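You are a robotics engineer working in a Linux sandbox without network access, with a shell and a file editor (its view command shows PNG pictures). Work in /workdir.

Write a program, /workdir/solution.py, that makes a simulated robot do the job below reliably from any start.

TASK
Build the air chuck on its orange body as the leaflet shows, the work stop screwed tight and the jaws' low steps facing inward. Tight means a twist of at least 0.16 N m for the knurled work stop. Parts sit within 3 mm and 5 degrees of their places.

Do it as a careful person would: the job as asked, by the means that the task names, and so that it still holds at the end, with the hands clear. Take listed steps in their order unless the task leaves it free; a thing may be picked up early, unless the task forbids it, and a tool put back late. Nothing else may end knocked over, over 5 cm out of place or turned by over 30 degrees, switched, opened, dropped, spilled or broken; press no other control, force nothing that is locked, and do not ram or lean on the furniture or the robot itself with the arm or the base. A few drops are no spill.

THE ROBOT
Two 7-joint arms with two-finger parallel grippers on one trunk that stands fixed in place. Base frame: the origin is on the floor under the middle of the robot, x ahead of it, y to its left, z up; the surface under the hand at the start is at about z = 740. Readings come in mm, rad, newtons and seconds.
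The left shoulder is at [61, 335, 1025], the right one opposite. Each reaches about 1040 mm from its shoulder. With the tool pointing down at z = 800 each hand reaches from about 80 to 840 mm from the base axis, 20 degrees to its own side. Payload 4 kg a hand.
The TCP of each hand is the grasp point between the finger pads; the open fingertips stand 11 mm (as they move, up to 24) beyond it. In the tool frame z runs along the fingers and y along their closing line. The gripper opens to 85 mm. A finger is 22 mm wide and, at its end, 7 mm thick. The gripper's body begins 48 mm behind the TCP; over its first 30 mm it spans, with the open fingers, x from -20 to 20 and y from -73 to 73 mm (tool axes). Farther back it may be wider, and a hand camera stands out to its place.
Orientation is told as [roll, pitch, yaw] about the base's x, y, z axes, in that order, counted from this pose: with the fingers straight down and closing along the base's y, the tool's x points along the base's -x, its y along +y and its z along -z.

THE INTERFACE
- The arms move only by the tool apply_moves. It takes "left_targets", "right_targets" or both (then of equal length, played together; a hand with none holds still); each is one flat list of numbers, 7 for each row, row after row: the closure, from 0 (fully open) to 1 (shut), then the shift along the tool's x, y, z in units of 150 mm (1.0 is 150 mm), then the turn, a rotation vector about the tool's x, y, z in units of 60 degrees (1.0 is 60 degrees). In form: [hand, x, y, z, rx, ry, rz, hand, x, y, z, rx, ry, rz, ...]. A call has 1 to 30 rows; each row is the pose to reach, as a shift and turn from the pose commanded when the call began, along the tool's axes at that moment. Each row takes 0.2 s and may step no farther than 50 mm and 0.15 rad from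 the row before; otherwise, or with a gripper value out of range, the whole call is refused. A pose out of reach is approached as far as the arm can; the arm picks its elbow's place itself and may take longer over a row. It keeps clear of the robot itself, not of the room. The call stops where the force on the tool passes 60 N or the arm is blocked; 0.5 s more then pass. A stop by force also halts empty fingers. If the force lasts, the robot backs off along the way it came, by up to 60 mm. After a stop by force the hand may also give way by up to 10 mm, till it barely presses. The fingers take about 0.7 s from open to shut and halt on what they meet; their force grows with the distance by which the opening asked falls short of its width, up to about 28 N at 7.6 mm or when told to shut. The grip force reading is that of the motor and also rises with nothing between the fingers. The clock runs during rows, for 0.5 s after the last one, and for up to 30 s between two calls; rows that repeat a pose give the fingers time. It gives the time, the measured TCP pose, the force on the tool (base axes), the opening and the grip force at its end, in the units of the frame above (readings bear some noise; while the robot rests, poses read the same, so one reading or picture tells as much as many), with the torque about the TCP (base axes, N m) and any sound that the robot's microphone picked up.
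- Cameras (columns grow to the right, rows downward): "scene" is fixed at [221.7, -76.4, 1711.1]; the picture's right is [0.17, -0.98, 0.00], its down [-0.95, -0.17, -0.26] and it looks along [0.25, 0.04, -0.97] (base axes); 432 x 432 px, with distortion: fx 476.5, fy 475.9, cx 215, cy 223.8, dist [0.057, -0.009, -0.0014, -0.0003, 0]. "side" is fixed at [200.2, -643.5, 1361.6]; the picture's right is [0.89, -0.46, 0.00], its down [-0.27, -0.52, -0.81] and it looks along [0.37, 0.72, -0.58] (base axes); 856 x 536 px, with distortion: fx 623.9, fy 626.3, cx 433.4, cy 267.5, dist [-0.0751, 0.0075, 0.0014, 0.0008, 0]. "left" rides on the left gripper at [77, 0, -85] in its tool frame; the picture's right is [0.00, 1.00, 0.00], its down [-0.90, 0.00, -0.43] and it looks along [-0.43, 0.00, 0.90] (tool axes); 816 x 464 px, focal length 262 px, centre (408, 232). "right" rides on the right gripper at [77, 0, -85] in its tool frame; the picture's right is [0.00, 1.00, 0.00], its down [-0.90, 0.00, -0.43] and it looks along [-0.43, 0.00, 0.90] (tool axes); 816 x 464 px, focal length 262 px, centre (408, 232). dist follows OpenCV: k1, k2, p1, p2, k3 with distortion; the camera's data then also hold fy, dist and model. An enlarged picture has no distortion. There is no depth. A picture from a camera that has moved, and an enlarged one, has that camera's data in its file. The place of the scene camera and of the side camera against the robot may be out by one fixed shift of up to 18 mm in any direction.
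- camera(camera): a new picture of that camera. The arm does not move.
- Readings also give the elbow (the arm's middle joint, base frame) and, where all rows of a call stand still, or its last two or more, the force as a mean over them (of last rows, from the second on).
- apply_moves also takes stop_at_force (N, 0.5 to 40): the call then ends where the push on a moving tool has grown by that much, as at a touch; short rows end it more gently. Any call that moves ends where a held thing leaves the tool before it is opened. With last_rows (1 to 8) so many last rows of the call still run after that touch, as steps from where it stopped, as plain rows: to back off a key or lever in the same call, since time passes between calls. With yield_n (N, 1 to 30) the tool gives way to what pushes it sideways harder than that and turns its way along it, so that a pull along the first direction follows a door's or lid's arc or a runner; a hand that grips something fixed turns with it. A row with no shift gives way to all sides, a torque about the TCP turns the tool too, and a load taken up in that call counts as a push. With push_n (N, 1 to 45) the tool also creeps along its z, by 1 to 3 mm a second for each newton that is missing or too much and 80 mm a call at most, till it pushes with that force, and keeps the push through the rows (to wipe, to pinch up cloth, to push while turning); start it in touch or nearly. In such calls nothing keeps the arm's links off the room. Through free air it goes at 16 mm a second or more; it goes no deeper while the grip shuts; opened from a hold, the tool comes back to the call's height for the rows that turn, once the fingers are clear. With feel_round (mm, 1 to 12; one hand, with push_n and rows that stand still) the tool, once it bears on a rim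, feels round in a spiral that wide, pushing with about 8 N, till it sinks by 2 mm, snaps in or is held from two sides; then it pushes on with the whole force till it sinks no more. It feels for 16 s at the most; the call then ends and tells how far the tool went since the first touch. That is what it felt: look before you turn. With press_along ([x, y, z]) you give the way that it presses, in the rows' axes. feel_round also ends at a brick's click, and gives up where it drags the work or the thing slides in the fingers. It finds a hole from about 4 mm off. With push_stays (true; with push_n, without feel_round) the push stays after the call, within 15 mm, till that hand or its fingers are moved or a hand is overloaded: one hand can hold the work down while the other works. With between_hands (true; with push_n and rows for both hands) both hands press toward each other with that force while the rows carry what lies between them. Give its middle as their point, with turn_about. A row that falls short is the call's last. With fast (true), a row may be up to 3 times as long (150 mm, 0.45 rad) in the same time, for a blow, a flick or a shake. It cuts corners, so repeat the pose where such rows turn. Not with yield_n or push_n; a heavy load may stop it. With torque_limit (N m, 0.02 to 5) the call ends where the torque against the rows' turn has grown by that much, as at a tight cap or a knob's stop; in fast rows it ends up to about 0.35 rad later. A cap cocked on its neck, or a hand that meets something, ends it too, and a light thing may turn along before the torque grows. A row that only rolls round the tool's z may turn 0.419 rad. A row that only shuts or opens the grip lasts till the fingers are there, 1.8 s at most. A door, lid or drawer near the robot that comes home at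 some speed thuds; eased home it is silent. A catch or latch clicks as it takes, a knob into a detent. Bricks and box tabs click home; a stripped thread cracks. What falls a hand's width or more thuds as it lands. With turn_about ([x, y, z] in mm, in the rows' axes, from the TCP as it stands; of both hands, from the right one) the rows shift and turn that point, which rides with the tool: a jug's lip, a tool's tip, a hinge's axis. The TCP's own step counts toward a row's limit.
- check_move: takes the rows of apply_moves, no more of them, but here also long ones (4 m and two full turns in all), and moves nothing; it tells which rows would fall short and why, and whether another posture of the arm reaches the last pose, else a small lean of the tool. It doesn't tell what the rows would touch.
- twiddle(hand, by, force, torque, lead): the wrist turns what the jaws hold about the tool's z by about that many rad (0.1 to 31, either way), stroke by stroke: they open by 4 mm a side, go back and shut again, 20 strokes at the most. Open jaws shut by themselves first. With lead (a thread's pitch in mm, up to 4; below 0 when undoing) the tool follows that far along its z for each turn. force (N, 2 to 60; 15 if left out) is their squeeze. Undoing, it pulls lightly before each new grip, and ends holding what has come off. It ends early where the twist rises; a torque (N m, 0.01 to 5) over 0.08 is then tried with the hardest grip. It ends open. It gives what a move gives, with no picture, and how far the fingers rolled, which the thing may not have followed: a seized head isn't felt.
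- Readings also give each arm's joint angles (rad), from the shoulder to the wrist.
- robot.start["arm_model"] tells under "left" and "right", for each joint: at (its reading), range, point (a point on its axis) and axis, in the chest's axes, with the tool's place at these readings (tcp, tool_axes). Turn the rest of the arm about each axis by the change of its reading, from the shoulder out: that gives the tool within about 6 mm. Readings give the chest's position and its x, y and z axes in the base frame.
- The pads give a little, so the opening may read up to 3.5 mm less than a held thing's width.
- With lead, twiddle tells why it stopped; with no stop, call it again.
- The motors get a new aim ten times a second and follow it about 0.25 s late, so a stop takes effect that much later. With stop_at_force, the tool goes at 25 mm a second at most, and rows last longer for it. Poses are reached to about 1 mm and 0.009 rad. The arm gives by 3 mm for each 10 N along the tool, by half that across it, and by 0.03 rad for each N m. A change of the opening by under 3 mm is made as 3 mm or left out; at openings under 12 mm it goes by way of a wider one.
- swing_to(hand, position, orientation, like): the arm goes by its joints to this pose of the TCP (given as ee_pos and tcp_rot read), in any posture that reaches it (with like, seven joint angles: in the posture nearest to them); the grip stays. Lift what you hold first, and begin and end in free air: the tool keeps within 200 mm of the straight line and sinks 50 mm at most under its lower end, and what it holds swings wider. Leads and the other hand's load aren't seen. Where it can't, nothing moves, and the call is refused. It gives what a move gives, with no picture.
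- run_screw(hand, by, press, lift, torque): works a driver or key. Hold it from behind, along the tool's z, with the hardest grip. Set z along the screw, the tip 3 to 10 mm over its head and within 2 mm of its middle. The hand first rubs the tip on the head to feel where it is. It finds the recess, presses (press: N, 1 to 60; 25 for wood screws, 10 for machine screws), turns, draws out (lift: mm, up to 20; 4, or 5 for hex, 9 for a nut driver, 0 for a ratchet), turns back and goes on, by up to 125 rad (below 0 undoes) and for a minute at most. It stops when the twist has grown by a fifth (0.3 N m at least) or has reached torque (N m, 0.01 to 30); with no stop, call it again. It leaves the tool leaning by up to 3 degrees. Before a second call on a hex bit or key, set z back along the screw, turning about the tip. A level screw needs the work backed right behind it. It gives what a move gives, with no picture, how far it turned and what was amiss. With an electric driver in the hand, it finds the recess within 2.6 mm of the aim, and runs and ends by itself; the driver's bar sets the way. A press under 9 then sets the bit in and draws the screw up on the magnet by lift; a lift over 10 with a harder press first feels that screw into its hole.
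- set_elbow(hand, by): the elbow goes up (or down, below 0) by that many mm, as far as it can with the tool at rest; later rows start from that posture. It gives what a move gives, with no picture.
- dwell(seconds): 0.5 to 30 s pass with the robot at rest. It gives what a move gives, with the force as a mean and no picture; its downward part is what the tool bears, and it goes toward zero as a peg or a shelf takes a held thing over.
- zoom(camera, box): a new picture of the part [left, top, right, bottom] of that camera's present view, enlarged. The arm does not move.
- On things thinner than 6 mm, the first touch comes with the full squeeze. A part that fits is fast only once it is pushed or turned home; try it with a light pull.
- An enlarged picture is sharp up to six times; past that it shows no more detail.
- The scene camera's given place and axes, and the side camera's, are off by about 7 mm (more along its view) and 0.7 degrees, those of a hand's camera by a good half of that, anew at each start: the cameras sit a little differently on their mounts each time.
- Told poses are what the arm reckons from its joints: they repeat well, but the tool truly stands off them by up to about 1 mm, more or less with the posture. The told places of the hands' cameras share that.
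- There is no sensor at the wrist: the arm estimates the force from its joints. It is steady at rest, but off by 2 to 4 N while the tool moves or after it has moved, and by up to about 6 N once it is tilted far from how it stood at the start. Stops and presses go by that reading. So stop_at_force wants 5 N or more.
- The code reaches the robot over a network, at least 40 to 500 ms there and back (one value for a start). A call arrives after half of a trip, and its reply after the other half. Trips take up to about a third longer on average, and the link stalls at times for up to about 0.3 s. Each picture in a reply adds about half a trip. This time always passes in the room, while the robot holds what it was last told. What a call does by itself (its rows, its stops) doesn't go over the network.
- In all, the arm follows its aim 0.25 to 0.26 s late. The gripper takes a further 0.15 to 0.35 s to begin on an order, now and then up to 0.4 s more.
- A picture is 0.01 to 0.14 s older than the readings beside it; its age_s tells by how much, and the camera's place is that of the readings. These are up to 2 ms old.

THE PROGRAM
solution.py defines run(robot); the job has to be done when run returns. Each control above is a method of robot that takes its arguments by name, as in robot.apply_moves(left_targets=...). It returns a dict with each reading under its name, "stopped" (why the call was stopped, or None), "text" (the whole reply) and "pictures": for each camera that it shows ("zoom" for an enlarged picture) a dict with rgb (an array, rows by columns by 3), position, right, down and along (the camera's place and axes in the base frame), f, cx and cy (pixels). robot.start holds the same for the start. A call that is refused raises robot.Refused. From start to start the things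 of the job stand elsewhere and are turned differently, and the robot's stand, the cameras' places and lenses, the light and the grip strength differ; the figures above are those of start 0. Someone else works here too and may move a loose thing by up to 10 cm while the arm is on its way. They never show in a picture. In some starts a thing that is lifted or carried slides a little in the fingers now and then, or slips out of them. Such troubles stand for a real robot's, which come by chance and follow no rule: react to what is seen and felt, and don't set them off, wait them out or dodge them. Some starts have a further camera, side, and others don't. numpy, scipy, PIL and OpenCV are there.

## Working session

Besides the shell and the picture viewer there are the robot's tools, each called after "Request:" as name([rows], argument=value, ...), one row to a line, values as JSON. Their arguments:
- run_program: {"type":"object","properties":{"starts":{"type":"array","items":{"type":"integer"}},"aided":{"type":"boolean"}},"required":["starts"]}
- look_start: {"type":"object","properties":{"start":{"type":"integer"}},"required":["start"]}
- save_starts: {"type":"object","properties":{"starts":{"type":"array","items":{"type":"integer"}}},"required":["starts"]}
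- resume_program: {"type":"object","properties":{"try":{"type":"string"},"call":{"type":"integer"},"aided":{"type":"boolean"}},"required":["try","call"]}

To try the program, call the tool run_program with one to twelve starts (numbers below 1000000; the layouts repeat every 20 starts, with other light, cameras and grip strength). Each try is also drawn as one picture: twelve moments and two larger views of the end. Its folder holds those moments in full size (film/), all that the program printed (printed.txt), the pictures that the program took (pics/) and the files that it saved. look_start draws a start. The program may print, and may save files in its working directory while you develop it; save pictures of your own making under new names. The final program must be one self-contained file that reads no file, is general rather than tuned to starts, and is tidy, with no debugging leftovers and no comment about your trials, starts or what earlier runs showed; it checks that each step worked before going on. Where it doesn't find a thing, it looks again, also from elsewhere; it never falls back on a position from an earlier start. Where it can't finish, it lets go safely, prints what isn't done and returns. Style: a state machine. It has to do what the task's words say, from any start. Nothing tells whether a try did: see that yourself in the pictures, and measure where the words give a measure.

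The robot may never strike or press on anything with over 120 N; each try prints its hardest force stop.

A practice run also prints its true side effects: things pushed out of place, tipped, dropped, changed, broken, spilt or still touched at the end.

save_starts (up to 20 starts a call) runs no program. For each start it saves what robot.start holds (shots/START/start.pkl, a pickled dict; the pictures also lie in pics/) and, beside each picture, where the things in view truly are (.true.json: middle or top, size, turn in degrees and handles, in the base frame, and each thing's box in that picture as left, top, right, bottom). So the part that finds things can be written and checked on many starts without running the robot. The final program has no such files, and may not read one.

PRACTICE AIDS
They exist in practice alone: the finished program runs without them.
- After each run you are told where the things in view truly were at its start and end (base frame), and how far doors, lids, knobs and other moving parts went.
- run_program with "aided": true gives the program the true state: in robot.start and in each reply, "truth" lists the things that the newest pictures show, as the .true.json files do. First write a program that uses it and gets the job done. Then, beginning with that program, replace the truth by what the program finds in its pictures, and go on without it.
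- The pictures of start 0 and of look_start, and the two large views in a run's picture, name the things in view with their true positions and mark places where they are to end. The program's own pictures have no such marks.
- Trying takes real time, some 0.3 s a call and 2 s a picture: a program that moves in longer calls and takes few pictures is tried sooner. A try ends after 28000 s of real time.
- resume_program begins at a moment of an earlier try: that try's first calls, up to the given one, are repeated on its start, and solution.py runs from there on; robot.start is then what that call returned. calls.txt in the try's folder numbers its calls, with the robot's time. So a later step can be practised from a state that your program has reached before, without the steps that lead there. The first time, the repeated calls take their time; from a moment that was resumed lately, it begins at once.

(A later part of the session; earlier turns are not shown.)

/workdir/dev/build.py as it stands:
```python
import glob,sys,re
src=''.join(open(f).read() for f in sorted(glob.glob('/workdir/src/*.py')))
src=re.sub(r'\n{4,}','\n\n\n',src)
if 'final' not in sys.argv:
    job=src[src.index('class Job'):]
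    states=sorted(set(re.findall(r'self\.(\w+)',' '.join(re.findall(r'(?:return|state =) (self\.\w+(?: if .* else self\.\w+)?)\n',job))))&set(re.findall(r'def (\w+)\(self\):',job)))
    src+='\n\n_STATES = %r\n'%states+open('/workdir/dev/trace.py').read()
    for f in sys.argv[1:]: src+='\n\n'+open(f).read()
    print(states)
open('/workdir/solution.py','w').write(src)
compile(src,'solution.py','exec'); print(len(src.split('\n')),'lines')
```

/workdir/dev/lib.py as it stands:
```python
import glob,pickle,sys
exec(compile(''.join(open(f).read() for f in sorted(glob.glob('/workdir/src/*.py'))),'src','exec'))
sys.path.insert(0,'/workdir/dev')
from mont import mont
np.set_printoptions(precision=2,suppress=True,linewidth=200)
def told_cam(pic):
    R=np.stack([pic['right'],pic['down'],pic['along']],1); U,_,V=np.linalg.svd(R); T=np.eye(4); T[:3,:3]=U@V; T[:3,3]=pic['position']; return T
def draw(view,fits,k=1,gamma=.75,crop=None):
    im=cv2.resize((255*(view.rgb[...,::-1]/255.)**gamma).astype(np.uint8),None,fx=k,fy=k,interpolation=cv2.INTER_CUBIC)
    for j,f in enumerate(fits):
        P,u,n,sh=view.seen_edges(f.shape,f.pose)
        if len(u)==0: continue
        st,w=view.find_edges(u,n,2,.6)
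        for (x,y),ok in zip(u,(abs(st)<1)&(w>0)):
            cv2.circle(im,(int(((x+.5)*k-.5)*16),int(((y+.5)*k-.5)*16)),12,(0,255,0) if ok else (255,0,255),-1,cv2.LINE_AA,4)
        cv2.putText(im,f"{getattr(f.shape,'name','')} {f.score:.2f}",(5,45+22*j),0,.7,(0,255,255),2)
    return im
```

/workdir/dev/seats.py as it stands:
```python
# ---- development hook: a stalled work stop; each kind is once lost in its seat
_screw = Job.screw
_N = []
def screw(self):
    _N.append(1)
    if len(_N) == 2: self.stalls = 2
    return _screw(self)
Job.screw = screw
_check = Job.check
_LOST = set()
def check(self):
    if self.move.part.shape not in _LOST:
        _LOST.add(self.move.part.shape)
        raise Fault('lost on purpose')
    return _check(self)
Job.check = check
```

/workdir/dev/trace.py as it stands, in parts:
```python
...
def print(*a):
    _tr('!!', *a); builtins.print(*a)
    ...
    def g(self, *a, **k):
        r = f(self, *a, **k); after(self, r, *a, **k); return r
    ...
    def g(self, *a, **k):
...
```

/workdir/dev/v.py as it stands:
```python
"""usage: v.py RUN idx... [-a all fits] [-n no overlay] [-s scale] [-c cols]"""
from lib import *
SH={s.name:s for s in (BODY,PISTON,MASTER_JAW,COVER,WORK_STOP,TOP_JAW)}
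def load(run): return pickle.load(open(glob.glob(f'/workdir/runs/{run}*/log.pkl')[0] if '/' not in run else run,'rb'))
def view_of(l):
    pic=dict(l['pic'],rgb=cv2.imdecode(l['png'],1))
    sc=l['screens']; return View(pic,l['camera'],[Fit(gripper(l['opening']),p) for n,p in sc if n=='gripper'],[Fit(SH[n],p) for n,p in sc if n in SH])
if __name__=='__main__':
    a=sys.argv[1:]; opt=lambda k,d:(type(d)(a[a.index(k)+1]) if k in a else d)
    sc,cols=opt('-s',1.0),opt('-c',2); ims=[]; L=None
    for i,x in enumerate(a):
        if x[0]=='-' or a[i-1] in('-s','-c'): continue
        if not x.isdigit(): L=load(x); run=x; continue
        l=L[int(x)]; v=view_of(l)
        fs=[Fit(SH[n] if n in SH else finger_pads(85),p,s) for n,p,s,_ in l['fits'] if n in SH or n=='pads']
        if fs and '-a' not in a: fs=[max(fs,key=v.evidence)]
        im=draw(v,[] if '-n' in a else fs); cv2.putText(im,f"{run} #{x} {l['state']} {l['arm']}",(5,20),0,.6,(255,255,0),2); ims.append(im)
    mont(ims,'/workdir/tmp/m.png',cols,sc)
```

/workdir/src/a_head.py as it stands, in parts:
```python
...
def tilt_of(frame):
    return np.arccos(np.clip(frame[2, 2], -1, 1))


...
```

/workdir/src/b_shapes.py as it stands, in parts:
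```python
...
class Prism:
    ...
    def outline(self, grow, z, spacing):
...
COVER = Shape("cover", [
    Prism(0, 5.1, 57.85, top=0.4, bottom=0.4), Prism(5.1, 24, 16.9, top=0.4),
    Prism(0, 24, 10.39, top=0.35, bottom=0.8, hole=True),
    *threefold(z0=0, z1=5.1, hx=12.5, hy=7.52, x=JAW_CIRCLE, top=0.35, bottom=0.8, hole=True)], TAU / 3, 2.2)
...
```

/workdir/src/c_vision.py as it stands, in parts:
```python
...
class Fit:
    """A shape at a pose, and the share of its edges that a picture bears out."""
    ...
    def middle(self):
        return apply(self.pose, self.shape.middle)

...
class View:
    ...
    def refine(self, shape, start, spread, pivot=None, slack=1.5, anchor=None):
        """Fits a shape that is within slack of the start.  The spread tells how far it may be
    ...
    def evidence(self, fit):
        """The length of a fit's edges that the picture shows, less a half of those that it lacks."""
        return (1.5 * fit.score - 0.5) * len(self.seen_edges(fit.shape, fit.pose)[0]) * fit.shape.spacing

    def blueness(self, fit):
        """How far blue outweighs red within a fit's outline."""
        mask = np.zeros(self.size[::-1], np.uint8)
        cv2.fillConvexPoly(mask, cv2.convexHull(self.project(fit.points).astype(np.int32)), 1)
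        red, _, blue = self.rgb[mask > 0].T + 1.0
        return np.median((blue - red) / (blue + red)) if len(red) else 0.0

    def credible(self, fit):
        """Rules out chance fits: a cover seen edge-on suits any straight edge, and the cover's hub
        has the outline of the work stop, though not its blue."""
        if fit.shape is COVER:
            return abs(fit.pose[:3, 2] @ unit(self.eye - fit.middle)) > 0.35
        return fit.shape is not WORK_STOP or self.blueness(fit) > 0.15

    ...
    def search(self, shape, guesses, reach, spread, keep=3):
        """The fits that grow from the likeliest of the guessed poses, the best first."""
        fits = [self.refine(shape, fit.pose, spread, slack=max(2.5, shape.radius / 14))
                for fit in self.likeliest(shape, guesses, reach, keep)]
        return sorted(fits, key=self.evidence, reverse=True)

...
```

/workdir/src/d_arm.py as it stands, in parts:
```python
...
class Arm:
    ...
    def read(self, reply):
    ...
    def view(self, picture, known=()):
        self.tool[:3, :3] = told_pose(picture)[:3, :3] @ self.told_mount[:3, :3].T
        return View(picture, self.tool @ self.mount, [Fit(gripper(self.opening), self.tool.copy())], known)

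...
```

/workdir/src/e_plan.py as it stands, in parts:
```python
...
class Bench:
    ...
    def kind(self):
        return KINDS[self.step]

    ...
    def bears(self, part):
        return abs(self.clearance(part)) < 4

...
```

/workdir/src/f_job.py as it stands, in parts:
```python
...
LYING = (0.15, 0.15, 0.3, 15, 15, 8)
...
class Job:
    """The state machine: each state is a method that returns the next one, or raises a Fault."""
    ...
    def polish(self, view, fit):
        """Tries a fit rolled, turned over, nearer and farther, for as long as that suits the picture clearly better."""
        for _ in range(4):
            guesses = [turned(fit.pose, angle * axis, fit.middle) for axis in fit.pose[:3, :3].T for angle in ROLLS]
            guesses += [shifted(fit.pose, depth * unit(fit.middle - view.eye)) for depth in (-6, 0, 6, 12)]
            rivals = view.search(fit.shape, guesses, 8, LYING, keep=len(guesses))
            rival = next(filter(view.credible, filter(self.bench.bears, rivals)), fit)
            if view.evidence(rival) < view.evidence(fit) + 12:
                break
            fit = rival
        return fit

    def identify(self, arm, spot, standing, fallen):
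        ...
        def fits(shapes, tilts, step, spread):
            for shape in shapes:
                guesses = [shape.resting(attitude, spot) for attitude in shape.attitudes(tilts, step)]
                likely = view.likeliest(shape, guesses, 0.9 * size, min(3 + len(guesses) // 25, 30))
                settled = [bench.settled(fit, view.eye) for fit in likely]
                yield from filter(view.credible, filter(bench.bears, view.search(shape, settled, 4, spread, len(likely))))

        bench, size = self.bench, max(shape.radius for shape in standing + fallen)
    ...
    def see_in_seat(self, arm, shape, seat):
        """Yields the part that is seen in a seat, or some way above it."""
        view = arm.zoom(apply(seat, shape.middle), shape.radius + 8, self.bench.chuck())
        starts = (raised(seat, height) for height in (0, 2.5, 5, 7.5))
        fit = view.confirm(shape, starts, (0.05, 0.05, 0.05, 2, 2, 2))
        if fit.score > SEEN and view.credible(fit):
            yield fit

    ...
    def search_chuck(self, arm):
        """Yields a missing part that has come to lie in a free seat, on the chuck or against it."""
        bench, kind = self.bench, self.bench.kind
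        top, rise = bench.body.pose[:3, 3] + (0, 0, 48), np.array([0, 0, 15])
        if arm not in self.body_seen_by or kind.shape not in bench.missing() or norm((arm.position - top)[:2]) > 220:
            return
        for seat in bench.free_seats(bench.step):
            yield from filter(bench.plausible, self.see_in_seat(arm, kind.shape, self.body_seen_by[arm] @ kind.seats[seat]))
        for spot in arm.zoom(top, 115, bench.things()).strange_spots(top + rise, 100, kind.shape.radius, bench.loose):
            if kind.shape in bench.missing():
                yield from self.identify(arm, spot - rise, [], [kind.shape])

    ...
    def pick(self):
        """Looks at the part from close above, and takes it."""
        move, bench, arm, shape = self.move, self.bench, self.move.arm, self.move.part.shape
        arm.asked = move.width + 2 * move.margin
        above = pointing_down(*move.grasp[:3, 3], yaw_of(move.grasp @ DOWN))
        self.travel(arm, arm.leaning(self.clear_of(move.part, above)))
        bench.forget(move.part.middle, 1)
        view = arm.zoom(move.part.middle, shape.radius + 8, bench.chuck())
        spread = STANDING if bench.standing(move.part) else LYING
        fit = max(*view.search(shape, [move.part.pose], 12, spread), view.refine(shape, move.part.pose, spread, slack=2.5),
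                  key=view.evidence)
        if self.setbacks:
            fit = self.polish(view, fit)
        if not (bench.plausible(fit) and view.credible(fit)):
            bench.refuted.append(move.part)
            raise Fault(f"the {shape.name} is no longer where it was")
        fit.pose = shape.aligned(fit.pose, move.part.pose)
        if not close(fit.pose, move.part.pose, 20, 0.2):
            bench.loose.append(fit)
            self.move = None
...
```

View /workdir/tmp/m.png

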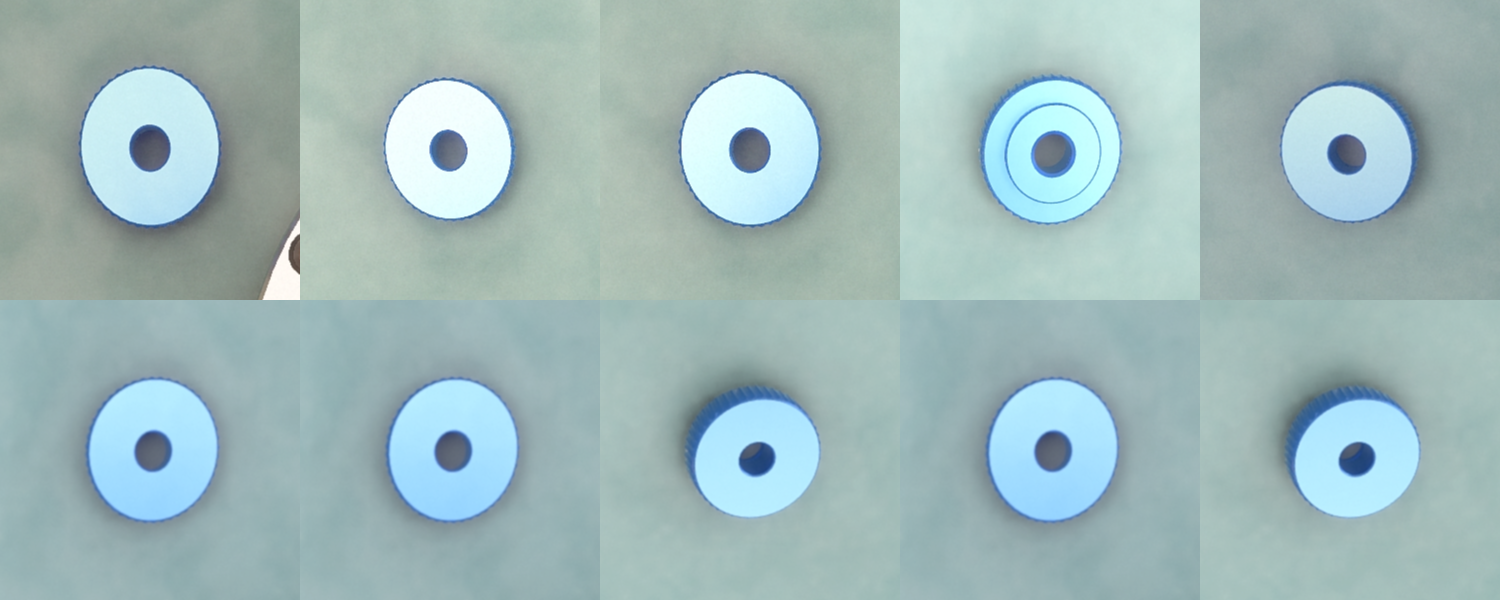

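```bash
cd /workdir && python3 - <<'E'
def sub(f,a,b):
    s=open(f).read(); assert s.count(a)==1,(f,a,s.count(a)); open(f,'w').write(s.replace(a,b))
A,B,C,D,E,F=('src/'+n+'.py' for n in ('a_head','b_shapes','c_vision','d_arm','e_plan','f_job'))
sub(C,'''        """How far blue outweighs red within a fit's outline."""''','''        """How far blue outweighs red in the bluest tenth of a fit's outline; the rest may glare."""''')
sub(C,'''np.median((blue - red) / (blue + red)) if''','''np.percentile((blue - red) / (blue + red), 90) if''')
sub(F,'''                yield from filter(view.credible, filter(bench.bears, view.search(shape, settled, 4, spread, len(likely))))
''','''                refined = view.search(shape, settled, 4, spread, keep=len(settled))
                yield from (fit for fit in refined if bench.bears(fit) and view.credible(fit))
''')
sub(F,'''            rival = next(filter(view.credible, filter(self.bench.bears, rivals)), fit)
''','''            rival = next((rival for rival in rivals if self.bench.bears(rival) and view.credible(rival)), fit)
''')
sub(F,'''            yield from filter(bench.plausible, self.see_in_seat(arm, kind.shape, self.body_seen_by[arm] @ kind.seats[seat]))
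''','''            seen = self.see_in_seat(arm, kind.shape, self.body_seen_by[arm] @ kind.seats[seat])
            yield from filter(bench.plausible, seen)
''')
sub(F,'''        fit = max(*view.search(shape, [move.part.pose], 12, spread), view.refine(shape, move.part.pose, spread, slack=2.5),
                  key=view.evidence)
''','''        in_place = view.refine(shape, move.part.pose, spread, slack=2.5)
        fit = max(*view.search(shape, [move.part.pose], 12, spread), in_place, key=view.evidence)
''')
E
cat > dev/cap.py <<'E'
# ---- development hook: ends a run that takes too long
_survey0 = Job.search_table
def search_table(self, arm):
    if time.process_time() > CAP: raise RuntimeError('too long')
    return _survey0(self, arm)
Job.search_table = search_table
CAP = 700
E
python3 dev/build.py dev/seats.py dev/cap.py; awk 'length>120{print FILENAME":"FNR": "length": "$0}' src/*.py
cat > dev/t25.py <<'E'
"""the close look at parts in their seats, on logged pick views"""
from v import *
for d in sorted(glob.glob('runs/018*/log.pkl')):
    L=load(d)
    for i,l in enumerate(L):
        if l['state']!='pick' or not l['fits']: continue
        shape=SH[l['fits'][0][0]]
        prev=[(j,m) for j,m in enumerate(L[:i]) if m['state']=='survey' and m['fits'] and j>i-4]
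        if not prev: continue
        j,m=prev[-1]; w=view_of(m); g=max([Fit(SH[n],p,s) for n,p,s,_ in m['fits']],key=w.evidence)
        if g.shape is not shape or shape is COVER: continue
        v=view_of(l); a=v.search(shape,[g.pose],12,LYING)[0]; b=v.refine(shape,g.pose,LYING,slack=2.5)
        print(d.split('/')[1],i,shape.name,'slide %.2f ev%.0f | direct %.2f ev%.0f'%(a.score,v.evidence(a),b.score,v.evidence(b)),b.middle.round(1),'tilt %.1f'%np.degrees(tilt_of(b.pose)))
E
python3 dev/t25.py
```

```text
['aim', 'calibrate', 'carry', 'check', 'choose', 'find_body', 'finish', 'give_up', 'insert', 'inspect', 'level', 'pick', 'recover', 'release', 'screw', 'set_down', 'survey', 'unscrew']
1714 lines
018_start18 32 piston slide 0.94 ev294 | direct 0.94 ev294 [535.3 -69.9 788.8] tilt 0.1
018_start18 44 master jaw slide 0.21 ev-70 | direct 0.90 ev364 [572.6 -70.2 789.3] tilt 0.1
018_start18 46 master jaw slide 0.00 ev-0 | direct 0.00 ev-0 [572.9 -70.2 790.5] tilt 0.1
018_start19 33 piston slide 0.26 ev-33 | direct 0.86 ev137 [635.5  30.  788.1] tilt 0.4
018_start19 40 piston slide 0.32 ev-5 | direct 0.88 ev154 [635.7  30.2 788.1] tilt 1.2
018_start19 65 piston slide 0.92 ev153 | direct 0.92 ev153 [635.7  30.8 787.7] tilt 1.8
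018_start19 72 piston slide 0.17 ev-66 | direct 0.90 ev150 [635.7  30.4 787.9] tilt 1.5
018_start19 80 piston slide 0.20 ev-47 | direct 0.88 ev143 [635.9  30.5 787.9] tilt 1.6
018_start19 110 piston slide 0.90 ev151 | direct 0.90 ev151 [635.2  30.8 787.6] tilt 1.5
018_start19 145 master jaw slide 0.46 ev52 | direct 0.93 ev239 [616.4  -2.8 788.2] tilt 0.3
018_start19 157 master jaw slide 0.25 ev-53 | direct 0.88 ev352 [616.1  -2.1 789.6] tilt 0.7
018_start19 168 master jaw slide 0.58 ev140 | direct 0.90 ev342 [615.4  -3.  789.4] tilt 1.0
018_start19 179 master jaw slide 0.30 ev-24 | direct 0.96 ev248 [616.4  -2.7 788.7] tilt 0.4
018_start19 193 master jaw slide 0.38 ev21 | direct 0.90 ev343 [615.5  -2.8 789.4] tilt 1.1
018_start19 202 master jaw slide 0.47 ev77 | direct 0.93 ev236 [616.3  -3.  788.5] tilt 0.5
018_start19 219 master jaw slide 0.56 ev138 | direct 0.91 ev354 [615.6  -3.  789.4] tilt 1.1
018_start19 221 master jaw slide 0.00 ev-0 | direct 0.00 ev-0 [617.   -2.6 789.9] tilt 0.6
018_start7 28 piston slide 0.91 ev214 | direct 0.72 ev183 [533.3  29.7 788.7] tilt 1.5
018_start7 36 piston slide 0.27 ev-27 | direct 0.88 ev203 [534.4  29.3 787.9] tilt 0.2
018_start7 44 piston slide 0.96 ev165 | direct 0.96 ev165 [534.6  29.6 787.4] tilt 0.7
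018_start7 57 master jaw slide 0.27 ev-27 | direct 0.25 ev-44 [519.    1.9 802.4] tilt 168.0
018_start7 72 master jaw slide 0.21 ev-74 | direct 0.79 ev300 [571.1  29.4 790.2] tilt 1.0
018_start7 80 master jaw slide 0.94 ev242 | direct 0.94 ev242 [572.4  29.5 788.2] tilt 0.1
018_start7 82 master jaw slide 0.00 ev-0 | direct 0.00 ev-0 [572.7  29.2 789.8] tilt 0.2
```

Request:
run_program(starts=[19,7], aided=true)

```text
start 19: the program ran to its end; ended at 1065 s after 403 calls; force stops 0; side effects: none; picture: runs/019_start19/film.png
truly, at the start (base frame, mm): chuck piston middle [505.0, 11.0, 759.0], turned 18.0 degrees; chuck cover middle [657.0, 246.0, 752.0], turned -34.0 degrees; master jaw middle [651.0, -283.0, 759.0], turned 84.0 degrees; stepped top jaw middle [451.0, -133.0, 760.0], turned 104.0 degrees; master jaw middle [507.0, -182.0, 759.0], turned 101.0 degrees; stepped top jaw middle [730.0, -64.0, 760.0], turned -110.0 degrees; master jaw middle [765.0, -140.0, 759.0], turned -121.0 degrees; stepped top jaw middle [602.0, -80.0, 760.0], turned 40.0 degrees; knurled work stop middle [497.0, 246.0, 747.0], turned -91.0 degrees; orange plug middle [495.0, -508.0, 748.0], turned 0.0 degrees; green plug middle [543.0, -508.0, 748.0], turned 0.0 degrees; blue plug middle [591.0, -508.0, 748.0], turned 0.0 degrees
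truly, at the end (base frame, mm): chuck piston middle [635.0, 30.0, 788.0], turned 18.0 degrees; chuck cover middle [635.0, 31.0, 798.0], turned -90.0 degrees; master jaw middle [616.0, 63.0, 789.0], turned 120.0 degrees; stepped top jaw middle [615.0, 66.0, 820.0], turned 120.0 degrees; master jaw middle [616.0, -3.0, 789.0], turned 60.0 degrees; stepped top jaw middle [676.0, 30.0, 820.0], turned 0.0 degrees; master jaw middle [673.0, 30.0, 789.0], turned 0.0 degrees; stepped top jaw middle [615.0, -5.0, 820.0], turned -120.0 degrees; knurled work stop middle [635.0, 30.0, 817.0], turned 48.0 degrees; soft jaw pack middle [515.0, 472.0, 750.0], turned -4.0 degrees; orange plug middle [495.0, -508.0, 748.0], turned 0.0 degrees; green plug middle [543.0, -508.0, 748.0], turned 0.0 degrees; brown sample mailer right inner wall middle [500.0, 571.0, 741.0], turned to 0.0 degrees (shut 90.0, open 0.0); blue plug middle [591.0, -508.0, 748.0], turned 0.0 degrees; brown sample mailer right wall top middle [500.0, 604.0, 741.0], turned to 0.0 degrees (shut 90.0, open 0.0); brown sample mailer right front ear middle [414.0, 647.0, 741.0], turned to -0.0 degrees (shut 90.0, open 0.0)
truly, parts that move: brown sample mailer right inner wall turns from 90 (shut) to 0 (open) degrees: 0 at the start, 0 to 0 on the way, 0 at the end; brown sample mailer right wall top turns from 90 (shut) to 0 (open) degrees: 0 at the start, 0 to 0 on the way, 0 at the end; brown sample mailer right front ear turns from 90 (shut) to 0 (open) degrees: -0 at the start, -0 to -0 on the way, -0 at the end; brown sample mailer right outer wall turns from 90 (shut) to 0 (open) degrees: -0 at the start, -0 to -0 on the way, -0 at the end; brown sample mailer right back ear turns from 90 (shut) to 0 (open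) degrees: 0 at the start, 0 to 0 on the way, 0 at the end; brown sample mailer right lid wing turns from 90 (shut) to 0 (open) degrees: 0 at the start, 0 to 0 on the way, 0 at the end
Setback in check: lost on purpose
Setback in check: lost on purpose
Setback in check: lost on purpose
Setback in pick: the fingers do not hold the work stop
Setback in check: lost on purpose
Setback in check: lost on purpose
The chuck is built: all parts are in their places and the work stop is tight.

start 7: the program crashed; ended at 1157 s after 378 calls; force stops 0; side effects: none; picture: runs/019_start7/film.png
truly, at the start (base frame, mm): chuck piston middle [470.0, 311.0, 759.0], turned -66.0 degrees; chuck cover middle [502.0, 187.0, 752.0], turned 107.0 degrees; master jaw middle [450.0, -282.0, 759.0], turned 155.0 degrees; stepped top jaw middle [548.0, -94.0, 760.0], turned 117.0 degrees; master jaw middle [474.0, -113.0, 759.0], turned 174.0 degrees; stepped top jaw middle [537.0, -269.0, 760.0], turned 62.0 degrees; master jaw middle [391.0, -148.0, 759.0], turned -48.0 degrees; stepped top jaw middle [389.0, 99.0, 760.0], turned 168.0 degrees; knurled work stop middle [375.0, 313.0, 747.0], turned -37.0 degrees; soft jaw pack middle [415.0, 472.0, 750.0], turned -4.0 degrees; air chuck leaflet middle [788.0, -57.0, 873.0], turned -88.0 degrees; brown sample mailer right inner wall middle [400.0, 571.0, 741.0], turned to 0.0 degrees (shut 90.0, open 0.0)
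truly, at the end (base frame, mm): chuck piston middle [449.0, 384.0, 753.0], turned -47.0 degrees; chuck cover middle [502.0, 187.0, 752.0], turned 107.0 degrees; master jaw middle [450.0, -282.0, 759.0], turned 155.0 degrees; stepped top jaw middle [548.0, -94.0, 760.0], turned 117.0 degrees; master jaw middle [474.0, -113.0, 759.0], turned 174.0 degrees; stepped top jaw middle [537.0, -269.0, 760.0], turned 62.0 degrees; master jaw middle [391.0, -148.0, 759.0], turned -48.0 degrees; stepped top jaw middle [389.0, 99.0, 760.0], turned 168.0 degrees; knurled work stop middle [375.0, 313.0, 747.0], turned -37.0 degrees; orange plug middle [395.0, -507.0, 748.0], turned 0.0 degrees; green plug middle [443.0, -507.0, 748.0], turned 0.0 degrees; blue plug middle [491.0, -507.0, 748.0], turned 0.0 degrees; air chuck leaflet middle [788.0, -57.0, 873.0], turned -88.0 degrees
truly, parts that move: brown sample mailer right inner wall turns from 90 (shut) to 0 (open) degrees: 0 at the start, 0 to 0 on the way, 0 at the end; brown sample mailer right wall top turns from 90 (shut) to 0 (open) degrees: 0 at the start, 0 to 0 on the way, 0 at the end; brown sample mailer right outer wall turns from 90 (shut) to 0 (open) degrees: -0 at the start, -0 to -0 on the way, -0 at the end; brown sample mailer right front ear turns from 90 (shut) to 0 (open) degrees: -0 at the start, -0 to -0 on the way, -0 at the end; brown sample mailer right back ear turns from 90 (shut) to 0 (open) degrees: 0 at the start, 0 to 0 on the way, 0 at the end; brown sample mailer right lid wing turns from 90 (shut) to 0 (open) degrees: 0 at the start, 0 to 0 on the way, 0 at the end
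Setback in carry: the left arm stopped short: stopped in row 6 (left hand): the held thing left the tool; the commanded pose is now the measured one
Setback in survey: no piston is to be seen
Setback in survey: no piston is to be seen
Traceback (most recent call last):
  File "solution.py", line 1684, in run
    try: _run(robot)
         ~~~~^^^^^^^
  File "solution.py", line 1614, in run
    Job(robot).run()
    ~~~~~~~~~~~~~~^^
  File "solution.py", line 1189, in run
    state = state()
  File "solution.py", line 1676, in g
    try: return f(self, *a, **k)
                ~^^^^^^^^^^^^^^^
  File "solution.py", line 1341, in survey
    for part in chain(self.search_table(arm), self.search_chuck(arm)):
                      ~~~~~~~~~~~~~~~~~^^^^^
  File "solution.py", line 1710, in search_table
    if time.process_time() > CAP: raise RuntimeError('too long')
                                  ^^^^^^^^^^^^^^^^^^^^^^^^^^^^^^
RuntimeError: too long
```

```bash
cd /workdir && ls && ls runs | tail -20 && wc -l src/*.py && python3 dev/s.py 019_start7 | head -80
```

```text
dev
pics
runs
shots
solution.py
src
start0
tmp
013_start5
013_start6
013_start8
013_start9
014_start13
014_start14
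014_start15
014_start16
014_start2
014_start4
015_start17
015_start18
016_start17
017_start18
017_start19
018_start18
018_start19
018_start7
019_start19
019_start7
  103 src/a_head.py
  239 src/b_shapes.py
  318 src/c_vision.py
  197 src/d_arm.py
  297 src/e_plan.py
  460 src/f_job.py
 1614 total
019_start7 FAIL cpu 532 gaps 0.0..0.0 miss 0.0 []
  !! Setback in carry: the left arm stopped short: stopped in row 6 (left hand): the held thing left the tool; the commanded pose is now the measured on [left piston 0]
  !! Setback in survey: no piston is to be seen [left piston 0]
  !! Setback in survey: no piston is to be seen [left piston 0]
```

```bash
cd /workdir && cat src/f_job.py
```

```text
# --------------------------------------------------------------------------------------- job

THREAD_PITCH = 1.25
TIGHTENING = (0.3, 0.25, 0.21)      # N m, the lower ones where the fingers slip; the task asks for 0.16
PATIENCE = 30                       # setbacks before the job is given up
RESTING_TILTS = np.radians((0, 90, 104, 154, 180))
ALL_TILTS = np.radians(np.arange(0, 181, 15))
ROLLS = (-0.7, -0.35, 0.35, 0.7, np.pi)
STANDING = (0.005, 0.005, 0.3, 15, 15, 2)       # how far a fit may turn and shift from its guess
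LYING = (0.15, 0.15, 0.3, 15, 15, 8)
LOOKOUTS = ((590, 150, 0.4), (420, 170, 0.4), (560, 340, 0.5),      # spread over a hand's reach: x, y to its
            (480, 20, 1.4), (400, 360, 0.1), (620, 230, 2.5))       # own side, and the wrist's twist


class Job:
    """The state machine: each state is a method that returns the next one, or raises a Fault."""

    def __init__(self, robot):
        self.robot = robot
        self.arms = [Arm(robot, "left"), Arm(robot, "right")]
        self.bench = Bench()
        self.body_seen_by = {}
        self.move = None
        self.setbacks = 0
        self.stalls, self.tight = 0, False          # of the work stop

    def run(self):
        state = self.calibrate
        while state:
            if self.setbacks > PATIENCE:
                state = self.give_up
            try:
                state = state()
            except (Fault, self.robot.Refused) as fault:
                print(f"Setback in {state.__name__}: {fault}")
                self.setbacks += 1
                state = self.recover

    # getting about

    def rest_of(self, arm):
        return np.array([400, arm.side * 400, self.bench.table + 290])

    def make_way_for(self, arm):
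        """Takes the other hand up and aside."""
        other = self.arms[arm is self.arms[0]]
        if norm(other.position - self.rest_of(other)) > 60:
            other.rise_to(self.bench.table + 180)
            other.go(other.wound(self.rest_of(other), np.clip(other.twist(other.tool), 0.5, 3.5)), 45)

    def unflip(self, arm):
        """Brings an empty hand's wrist back to its usual bend, high above the table."""
        arm.straighten()
        arm.rise_to(self.bench.table + 290)
        if arm.flipped:
            arm.swing(arm.wound(self.rest_of(arm), 0.5))

    def travel(self, arm, target, load=None):
        """Up, across and down, no higher than it takes to clear what stands on the table."""
        self.make_way_for(arm)
        points = hand_points(round(max(arm.asked, arm.opening)))
        if load:
            points = np.vstack([points, apply(inverse(arm.tool), load.points)])
        way = [arm.commanded, *arm.path(target)]
        levels = np.array([tool[2, 3] + max(0, (self.bench.skyline(hand) + 12 - hand[:, 2]).max())
                           for tool, hand in ((tool, apply(tool, points)) for tool in way)])
        apart = abs(np.arange(len(way)) - np.arange(len(way))[:, None])
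        levels = (levels - 28 * np.maximum(apart - 1, 0)).max(1)
        arm.rise_to(levels[0])
        arm.follow([arm.leaning(raised(tool, level - tool[2, 3])) for tool, level in zip(way[1:], levels[1:])])
        if levels[-1] > target[2, 3] + 1:
            arm.go(target, 10, stop_at_force=10)

    def overlook(self, arm, x, y, twist=0.5):
        """Takes a hand high above a spot, or as near to that as it reaches."""
        away = (x, y) - arm.shoulder[:2]
        x, y = arm.shoulder[:2] + unit(away) * min(norm(away), 690)
        self.travel(arm, arm.leaning(arm.wound((x, y, self.bench.table + 310), twist)))

    def vantages(self):
        """Yields hands that overlook the table, each time from another place."""
        for arm in sorted(self.arms, key=lambda arm: abs(arm.position[1])):
            if arm.position[2] > self.bench.table + 250:
                yield arm
        for x, y, twist in LOOKOUTS:
            for arm in self.arms[::-1]:
                self.overlook(arm, x, arm.side * y, twist)
                yield arm

    # finding parts

    def polish(self, view, fit):
        """Tries a fit rolled, turned over, nearer and farther, for as long as that suits the picture clearly better."""
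        for _ in range(4):
            guesses = [turned(fit.pose, angle * axis, fit.middle) for axis in fit.pose[:3, :3].T for angle in ROLLS]
            guesses += [shifted(fit.pose, depth * unit(fit.middle - view.eye)) for depth in (-6, 0, 6, 12)]
            rivals = view.search(fit.shape, guesses, 8, LYING, keep=len(guesses))
            rival = next((rival for rival in rivals if self.bench.bears(rival) and view.credible(rival)), fit)
            if view.evidence(rival) < view.evidence(fit) + 12:
                break
            fit = rival
        return fit

    def identify(self, arm, spot, standing, fallen):
        """Yields the part at a spot, if it is one of the shapes that may stand there, or may lie there anyhow."""
        def fits(shapes, tilts, step, spread):
            for shape in shapes:
                guesses = [shape.resting(attitude, spot) for attitude in shape.attitudes(tilts, step)]
                likely = view.likeliest(shape, guesses, 0.9 * size, min(3 + len(guesses) // 25, 30))
                settled = [bench.settled(fit, view.eye) for fit in likely]
                refined = view.search(shape, settled, 4, spread, keep=len(settled))
                yield from (fit for fit in refined if bench.bears(fit) and view.credible(fit))

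        bench, size = self.bench, max(shape.radius for shape in standing + fallen)
        view = arm.zoom(spot + (0, 0, 15), size + 24, bench.chuck())
        found = [*fits(standing, [0], QUARTER, STANDING), *fits(fallen, RESTING_TILTS, QUARTER, LYING)]
        if bench.props(spot, size) and not any(fit.score > SURE for fit in found):
            found += fits(fallen, ALL_TILTS[:4] if COVER in fallen else ALL_TILTS, 0.3, LYING)
        found.sort(key=view.evidence, reverse=True)
        found += [self.polish(view, fit) for fit in found[:4] if fit.shape in fallen and 0.38 < fit.score < 0.85]
        if found and bench.plausible(best := max(found, key=view.evidence)):
            yield best

    def see_in_seat(self, arm, shape, seat):
        """Yields the part that is seen in a seat, or some way above it."""
        view = arm.zoom(apply(seat, shape.middle), shape.radius + 8, self.bench.chuck())
        starts = (raised(seat, height) for height in (0, 2.5, 5, 7.5))
        fit = view.confirm(shape, starts, (0.05, 0.05, 0.05, 2, 2, 2))
        if fit.score > SEEN and view.credible(fit):
            yield fit

    def search_table(self, arm):
        """Yields the parts that show as blots on the bare table, for as long as any is missing."""
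        bench, chart = self.bench, TableMap(arm.look(), self.bench.table, 15)
        bare = chart.bare(bench.body.middle)
        blots = chart.blots(chart.plain(bare, bench.things()))
        for spot, radius in sorted(blots, key=lambda blot: norm(blot[0] - bench.body.middle)):
            foot = chart.view.on_level(chart.view.project(spot), bench.table)
            if bench.missing() and not chart.view.hidden(foot[None], bench.loose, 4)[0]:
                shapes = [COVER] if radius > 30 else [PISTON, MASTER_JAW, WORK_STOP, TOP_JAW]
                fallen = [shape for shape in shapes if self.setbacks and shape in bench.missing()]
                yield from self.identify(arm, np.r_[spot[:2], bench.table], shapes, fallen)
        bench.plain |= chart.plain(bare, bench.things())

    def search_chuck(self, arm):
        """Yields a missing part that has come to lie in a free seat, on the chuck or against it."""
        bench, kind = self.bench, self.bench.kind
        top, rise = bench.body.pose[:3, 3] + (0, 0, 48), np.array([0, 0, 15])
        if arm not in self.body_seen_by or kind.shape not in bench.missing() or norm((arm.position - top)[:2]) > 220:
            return
        for seat in bench.free_seats(bench.step):
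            seen = self.see_in_seat(arm, kind.shape, self.body_seen_by[arm] @ kind.seats[seat])
            yield from filter(bench.plausible, seen)
        for spot in arm.zoom(top, 115, bench.things()).strange_spots(top + rise, 100, kind.shape.radius, bench.loose):
            if kind.shape in bench.missing():
                yield from self.identify(arm, spot - rise, [], [kind.shape])

    # states: getting ready

    def calibrate(self):
        for arm in self.arms:
            if arm.mount is arm.told_mount:
                if self.setbacks:
                    self.overlook(arm, 380 + 50 * (self.setbacks % 4), arm.side * 200)
                arm.calibrate()
        return self.find_body

    def find_body(self):
        bench = self.bench
        for arm in self.vantages():
            for spot in TableMap(arm.look(), bench.table, 40).orange_spots():
                view = arm.zoom(spot, BODY.radius + 45)
                guesses = [upright(*spot[:2], bench.table, turn) for turn in BODY.turns(0.2)]
                fit = view.search(BODY, guesses, 45, (*STANDING[:5], 10))[0]
                if fit.score > 0.7:
                    bench.body, bench.table = fit, fit.pose[2, 3]
                    return self.survey
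        raise Fault("the orange body is not to be seen")

    def survey(self):
        """Looks about till every part that is still needed has been seen.  A doubtful sight of a
        fallen part has to wait till other places have been tried."""
        bench, doubtful = self.bench, []
        for count, arm in enumerate(self.vantages()):
            for part in chain(self.search_table(arm), self.search_chuck(arm)):
                if part.score > SURE or bench.standing(part):
                    bench.note(part)
                else:
                    doubtful.append(part)
            for part in sorted(doubtful, key=lambda part: -part.score):
                if count >= 3 and part.shape in bench.missing() and not bench.taken(part):
                    bench.note(part)
            if not bench.missing():
                break
        if not any(part.shape is bench.kind.shape for part in bench.loose):
            self.setbacks += PATIENCE // 4
            raise Fault(f"no {bench.kind.shape.name} is to be seen")
        return self.choose

    def level(self):
        """Looks at the body from two sides: the lean that turns with the hand is the camera's."""
        bench, sights = self.bench, []
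        arm = next(arm for arm in self.arms if arm not in self.body_seen_by)
        for twist in (0.5, 0.5 + np.pi):
            self.travel(arm, arm.leaning(arm.wound(bench.body.middle + (0, 0, 115), twist) @ pose((-20, 0, 0))))
            view = arm.zoom(bench.body.middle, 80)
            fit = view.search(BODY, [bench.body.pose], 10, (0.03, 0.03, 0.05, 8, 8, 8))[0]
            if fit.score < 0.45:
                raise Fault(f"the {arm.name} camera does not show the body clearly")
            sights.append((arm.tool.copy(), inverse(view.camera) @ fit.pose, lean_of(fit.pose)))
        (first, _, lean), (_, _, opposite) = sights
        arm.mount = turned(arm.mount, (opposite - lean) / 2 @ first[:3, :3], finger_pads(OPEN).middle)
        self.body_seen_by[arm] = between(*(tool @ arm.mount @ seen for tool, seen, _ in sights), 0.5)
        bench.body, bench.table = Fit(BODY, self.body_seen_by[arm]), self.body_seen_by[arm][2, 3]
        return self.choose

    def choose(self):
        """Decides which part to take next, with which hand, and where to."""
        bench = self.bench
        for arm in self.arms:
            if arm.flipped:
                self.unflip(arm)
        if len(self.body_seen_by) < len(self.arms):
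            return self.level
        if bench.step is None:
            return self.inspect
        parts = [part for part in bench.loose if part.shape is bench.kind.shape]
        if not parts:
            return self.survey
        moves = Planner(bench, self.arms).moves(list(filter(bench.on_chuck, parts)) or parts)
        self.move = next(filter(self.possible, moves), None)
        if not self.move:
            bench.loose = [part for part in bench.loose if part.shape is not bench.kind.shape]
            self.setbacks += PATIENCE // 4
            raise Fault(f"no {bench.kind.shape.name} can be taken where it lies")
        self.setbacks += self.move.seat is None
        return self.pick

    def possible(self, move):
        """Slanted poses can run a joint to its end, so the robot is asked about them."""
        grasp, place = move.grasp, move.goal @ move.grip
        if max(slant_of(grasp), slant_of(place)) < 0.1:
            return True
        self.make_way_for(move.arm)
        return move.arm.can_pass(backed(grasp, 50), grasp, raised(grasp, 60),
                                 raised(place, 60), place, backed(place, 50))

    # states: handling a part

    def clear_of(self, part, tool):
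        """The tool drawn back along its fingers till their tips are above the part."""
        top = max(part.points[:, 2].max(), self.bench.table + 40)
        return backed(tool, min((top + 14 - tool[2, 3]) / -tool[2, 2] + tip_reach(0), 65))

    def pick(self):
        """Looks at the part from close above, and takes it."""
        move, bench, arm, shape = self.move, self.bench, self.move.arm, self.move.part.shape
        arm.asked = move.width + 2 * move.margin
        above = pointing_down(*move.grasp[:3, 3], yaw_of(move.grasp @ DOWN))
        self.travel(arm, arm.leaning(self.clear_of(move.part, above)))
        bench.forget(move.part.middle, 1)
        view = arm.zoom(move.part.middle, shape.radius + 8, bench.chuck())
        spread = STANDING if bench.standing(move.part) else LYING
        in_place = view.refine(shape, move.part.pose, spread, slack=2.5)
        fit = max(*view.search(shape, [move.part.pose], 12, spread), in_place, key=view.evidence)
        if self.setbacks:
            fit = self.polish(view, fit)
        if not (bench.plausible(fit) and view.credible(fit)):
            bench.refuted.append(move.part)
            raise Fault(f"the {shape.name} is no longer where it was")
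        fit.pose = shape.aligned(fit.pose, move.part.pose)
        if not close(fit.pose, move.part.pose, 20, 0.2):
            bench.loose.append(fit)
            self.move = None
            raise Fault(f"the {shape.name} lies otherwise than it seemed")
        move.part = fit
        self.travel(arm, self.clear_of(move.part, move.grasp))
        arm.go(move.grasp, 5, stop_at_force=8)
        arm.set_fingers(SHUT)
        self.check_hold()
        if move.seat is not None and in_seat(move.part, move.goal, bench.kind):
            move.goal = shape.aligned(move.goal, move.part.pose)
            return self.screw if shape is WORK_STOP else self.insert
        return self.carry

    def check_hold(self):
        if not self.move.holds():
            raise Fault(f"the fingers do not hold the {self.move.part.shape.name}")

    def carry(self):
        move = self.move
        height = 25 if move.seat is None else self.bench.kind.hover
        self.travel(move.arm, move.above_goal(height), move.held)
        self.check_hold()
        return self.set_down if move.seat is None else self.aim

    def measure_hold(self):
        """Finds how the part sits between the pads, where it may have slid or swung."""
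        move, arm, shape = self.move, self.move.arm, self.move.part.shape
        view = arm.zoom(move.held.middle, shape.radius + 8)
        pads = arm.tool @ pose((0, 0, tip_reach(move.width) - 6))
        starts = (pads @ pose((0, 0, slide), (0, swing, 0)) @ inverse(pads) @ move.held.pose
                  for swing, slide in product((0, -0.2, 0.2), (0, 3, 6)))
        fit = view.confirm(shape, starts, (0.01, 0.1, 0.02, 3, 0.5, 3), pads)
        if fit.score > SEEN:
            move.grip = inverse(fit.pose) @ arm.tool
        return fit.score > SEEN

    def set_down(self):
        """Puts the part on the table.  One that is not sure to stay as it was put is looked for anew."""
        move, arm = self.move, self.move.arm
        steady = move.exact and self.measure_hold()
        arm.send(arm.path(move.above_goal(12), move.above_goal(-1.5), step=3), stop_at_force=6)
        self.check_hold()
        self.let_go()
        self.move = None
        if steady:
            self.bench.loose.append(Fit(move.part.shape, move.goal))
            return self.choose
        self.overlook(arm, *arm.position[:2])
        return self.survey

    def aim(self):
        """Measures the part in the fingers and the chuck below it with the same camera, and lines them up."""
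        move, bench, arm, kind = self.move, self.bench, self.move.arm, self.bench.kind
        if not self.measure_hold():
            raise Fault(f"the {kind.shape.name} is not to be seen in the fingers")
        view = arm.zoom(bench.body.middle, 75, [move.held, *bench.seated.values()])
        body = view.refine(BODY, self.body_seen_by[arm], (0.002, 0.002, 0.002, 0.7, 0.7, 0.4), slack=2)
        move.goal = kind.shape.aligned(body.pose @ kind.seats[move.seat], move.held.pose)
        if bench.room(apply(move.above_goal(0), hand_points(round(move.width)))) < 0:
            raise Fault(f"the {kind.shape.name} sits askew in the fingers")
        arm.go(move.above_goal(move.gap() - 2))
        arm.go(move.above_goal(kind.lead + 3), 5, stop_at_force=8)
        return self.insert

    def insert(self):
        """Lowers the part into its seat, or the work stop onto its stud.  A chamfer may halt the first push."""
        move, arm, kind = self.move, self.move.arm, self.bench.kind
        depth = kind.lead if kind.shape is WORK_STOP else 0
        target = move.above_goal(depth - 2)
        for force in (10, 16):
            way = arm.path(target, step=2.5)
            arm.send(way + 2 * way[-1:], stop_at_force=force)
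            self.check_hold()
            if move.gap() < depth + 2:
                return self.screw if kind.shape is WORK_STOP else self.release
            target = raised(arm.commanded, depth - 2 - move.gap())
        raise Fault(f"the {kind.shape.name} does not go in")

    def screw(self):
        """Turns the work stop down as far as one call goes."""
        move, arm = self.move, self.move.arm
        move.part, self.tight = move.held, False
        if self.stalls >= 2 and move.gap() > 1.5:
            return self.unscrew
        arm.twiddle(25.0, torque=TIGHTENING[min(self.stalls, 2)], lead=THREAD_PITCH)
        self.tight = "torque asked for" in (arm.stopped or "")
        return self.release

    def unscrew(self):
        """Turns back a work stop that will not run, to start it afresh once it has come off."""
        move, arm = self.move, self.move.arm
        arm.twiddle(-25.0, lead=-THREAD_PITCH)
        if arm.opening > move.width + 2.5:          # the fingers end open while it is on its thread
            return self.release
        self.stalls = 0
        arm.set_fingers(SHUT)
        return self.carry

    def let_go(self):
        move, arm = self.move, self.move.arm
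        arm.set_fingers(max(arm.opening, move.width + 6))
        arm.go(self.clear_of(Fit(move.part.shape, move.goal), arm.commanded), 10, stop_at_force=15)

    def release(self):
        self.let_go()
        return self.check

    def check(self):
        """Looks whether the part is home.  If it is not, it counts as loose where it stands."""
        move, bench, shape = self.move, self.bench, self.move.part.shape
        fit = next(self.see_in_seat(move.arm, shape, move.goal), None)
        if not fit:
            raise Fault(f"the {shape.name} is not to be seen in its place")
        if close(shape.aligned(fit.pose, move.goal), move.goal, 1.8, 0.06) and (self.tight or shape is not WORK_STOP):
            bench.seated[bench.step, move.seat] = Fit(shape, move.goal)
        else:
            stalled = shape is not WORK_STOP or fit.pose[2, 3] > move.part.pose[2, 3] - 0.8
            self.stalls += stalled and shape is WORK_STOP
            self.setbacks += stalled
            bench.loose.append(fit)
        self.move = None
        return self.choose

    # states: trouble, and the end

    def recover(self):
        """Tries again with a part that is still held; else looks afresh at what lies round the hand."""
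        move, bench = self.move, self.bench
        for arm in self.arms:
            if arm.at_limit:
                arm.straighten()
        if not bench.body:
            return self.calibrate
        if not move:
            return self.choose
        if move.holds():
            move.tries += 1
            if move.tries >= 3:
                ways = Planner(bench, self.arms).set_downs(replace(move, part=move.held, tries=0), move.attitude(0))
                self.move = ways[self.setbacks % len(ways[:4])] if ways else move
            return self.carry
        self.move, arm = None, move.arm
        bench.forget(arm.position, 110)
        arm.set_fingers(max(arm.opening, move.width) + 6)
        arm.send(arm.path(backed(arm.commanded, 15), step=5), stop_at_force=15)
        self.overlook(arm, *arm.position[:2])
        return self.survey

    def inspect(self):
        """A last look at the parts on top of the finished chuck."""
        bench = self.bench
        arm = min(self.arms, key=lambda arm: norm(arm.position - bench.body.middle))
        twist = np.clip(arm.twist(arm.tool), 0.5, 5.5)
        self.travel(arm, arm.leaning(arm.wound(bench.body.middle + (0, 0, 190), twist)))
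        for key, part in list(bench.seated.items()):
            if part.shape in (WORK_STOP, TOP_JAW):
                del bench.seated[key]
                fit = next(self.see_in_seat(arm, part.shape, part.pose), None)
                if not fit or not close(part.shape.aligned(fit.pose, part.pose), part.pose, 3, 0.08):
                    raise Fault(f"the {part.shape.name} has left its place")
                bench.seated[key] = part
        return self.finish

    def finish(self):
        for arm in self.arms:
            self.make_way_for(arm)
        print("The chuck is built: all parts are in their places and the work stop is tight.")

    def give_up(self):
        """Sets down what is held, takes the hands away and tells what is left to do."""
        for arm in self.arms:
            try:
                if arm.asked == SHUT and arm.opening > 2:
                    drop = self.bench.table + 15 - arm.position[2]
                    arm.send(arm.path(raised(arm.commanded, drop), step=10)[:30], stop_at_force=8)
                arm.set_fingers(arm.opening + 8)
                arm.rise_to(self.bench.table + 200)
            except (Fault, self.robot.Refused) as fault:
                print(f"The {arm.name} hand could not be taken away: {fault}")
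        left = [f"{len(self.bench.free_seats(step))} x {kind.shape.name}"
                for step, kind in enumerate(KINDS) if self.bench.free_seats(step)]
        print("Not done. Still to be put in or made fast:", ", ".join(left) or "nothing, but the last look failed")


def run(robot):
    Job(robot).run()
```

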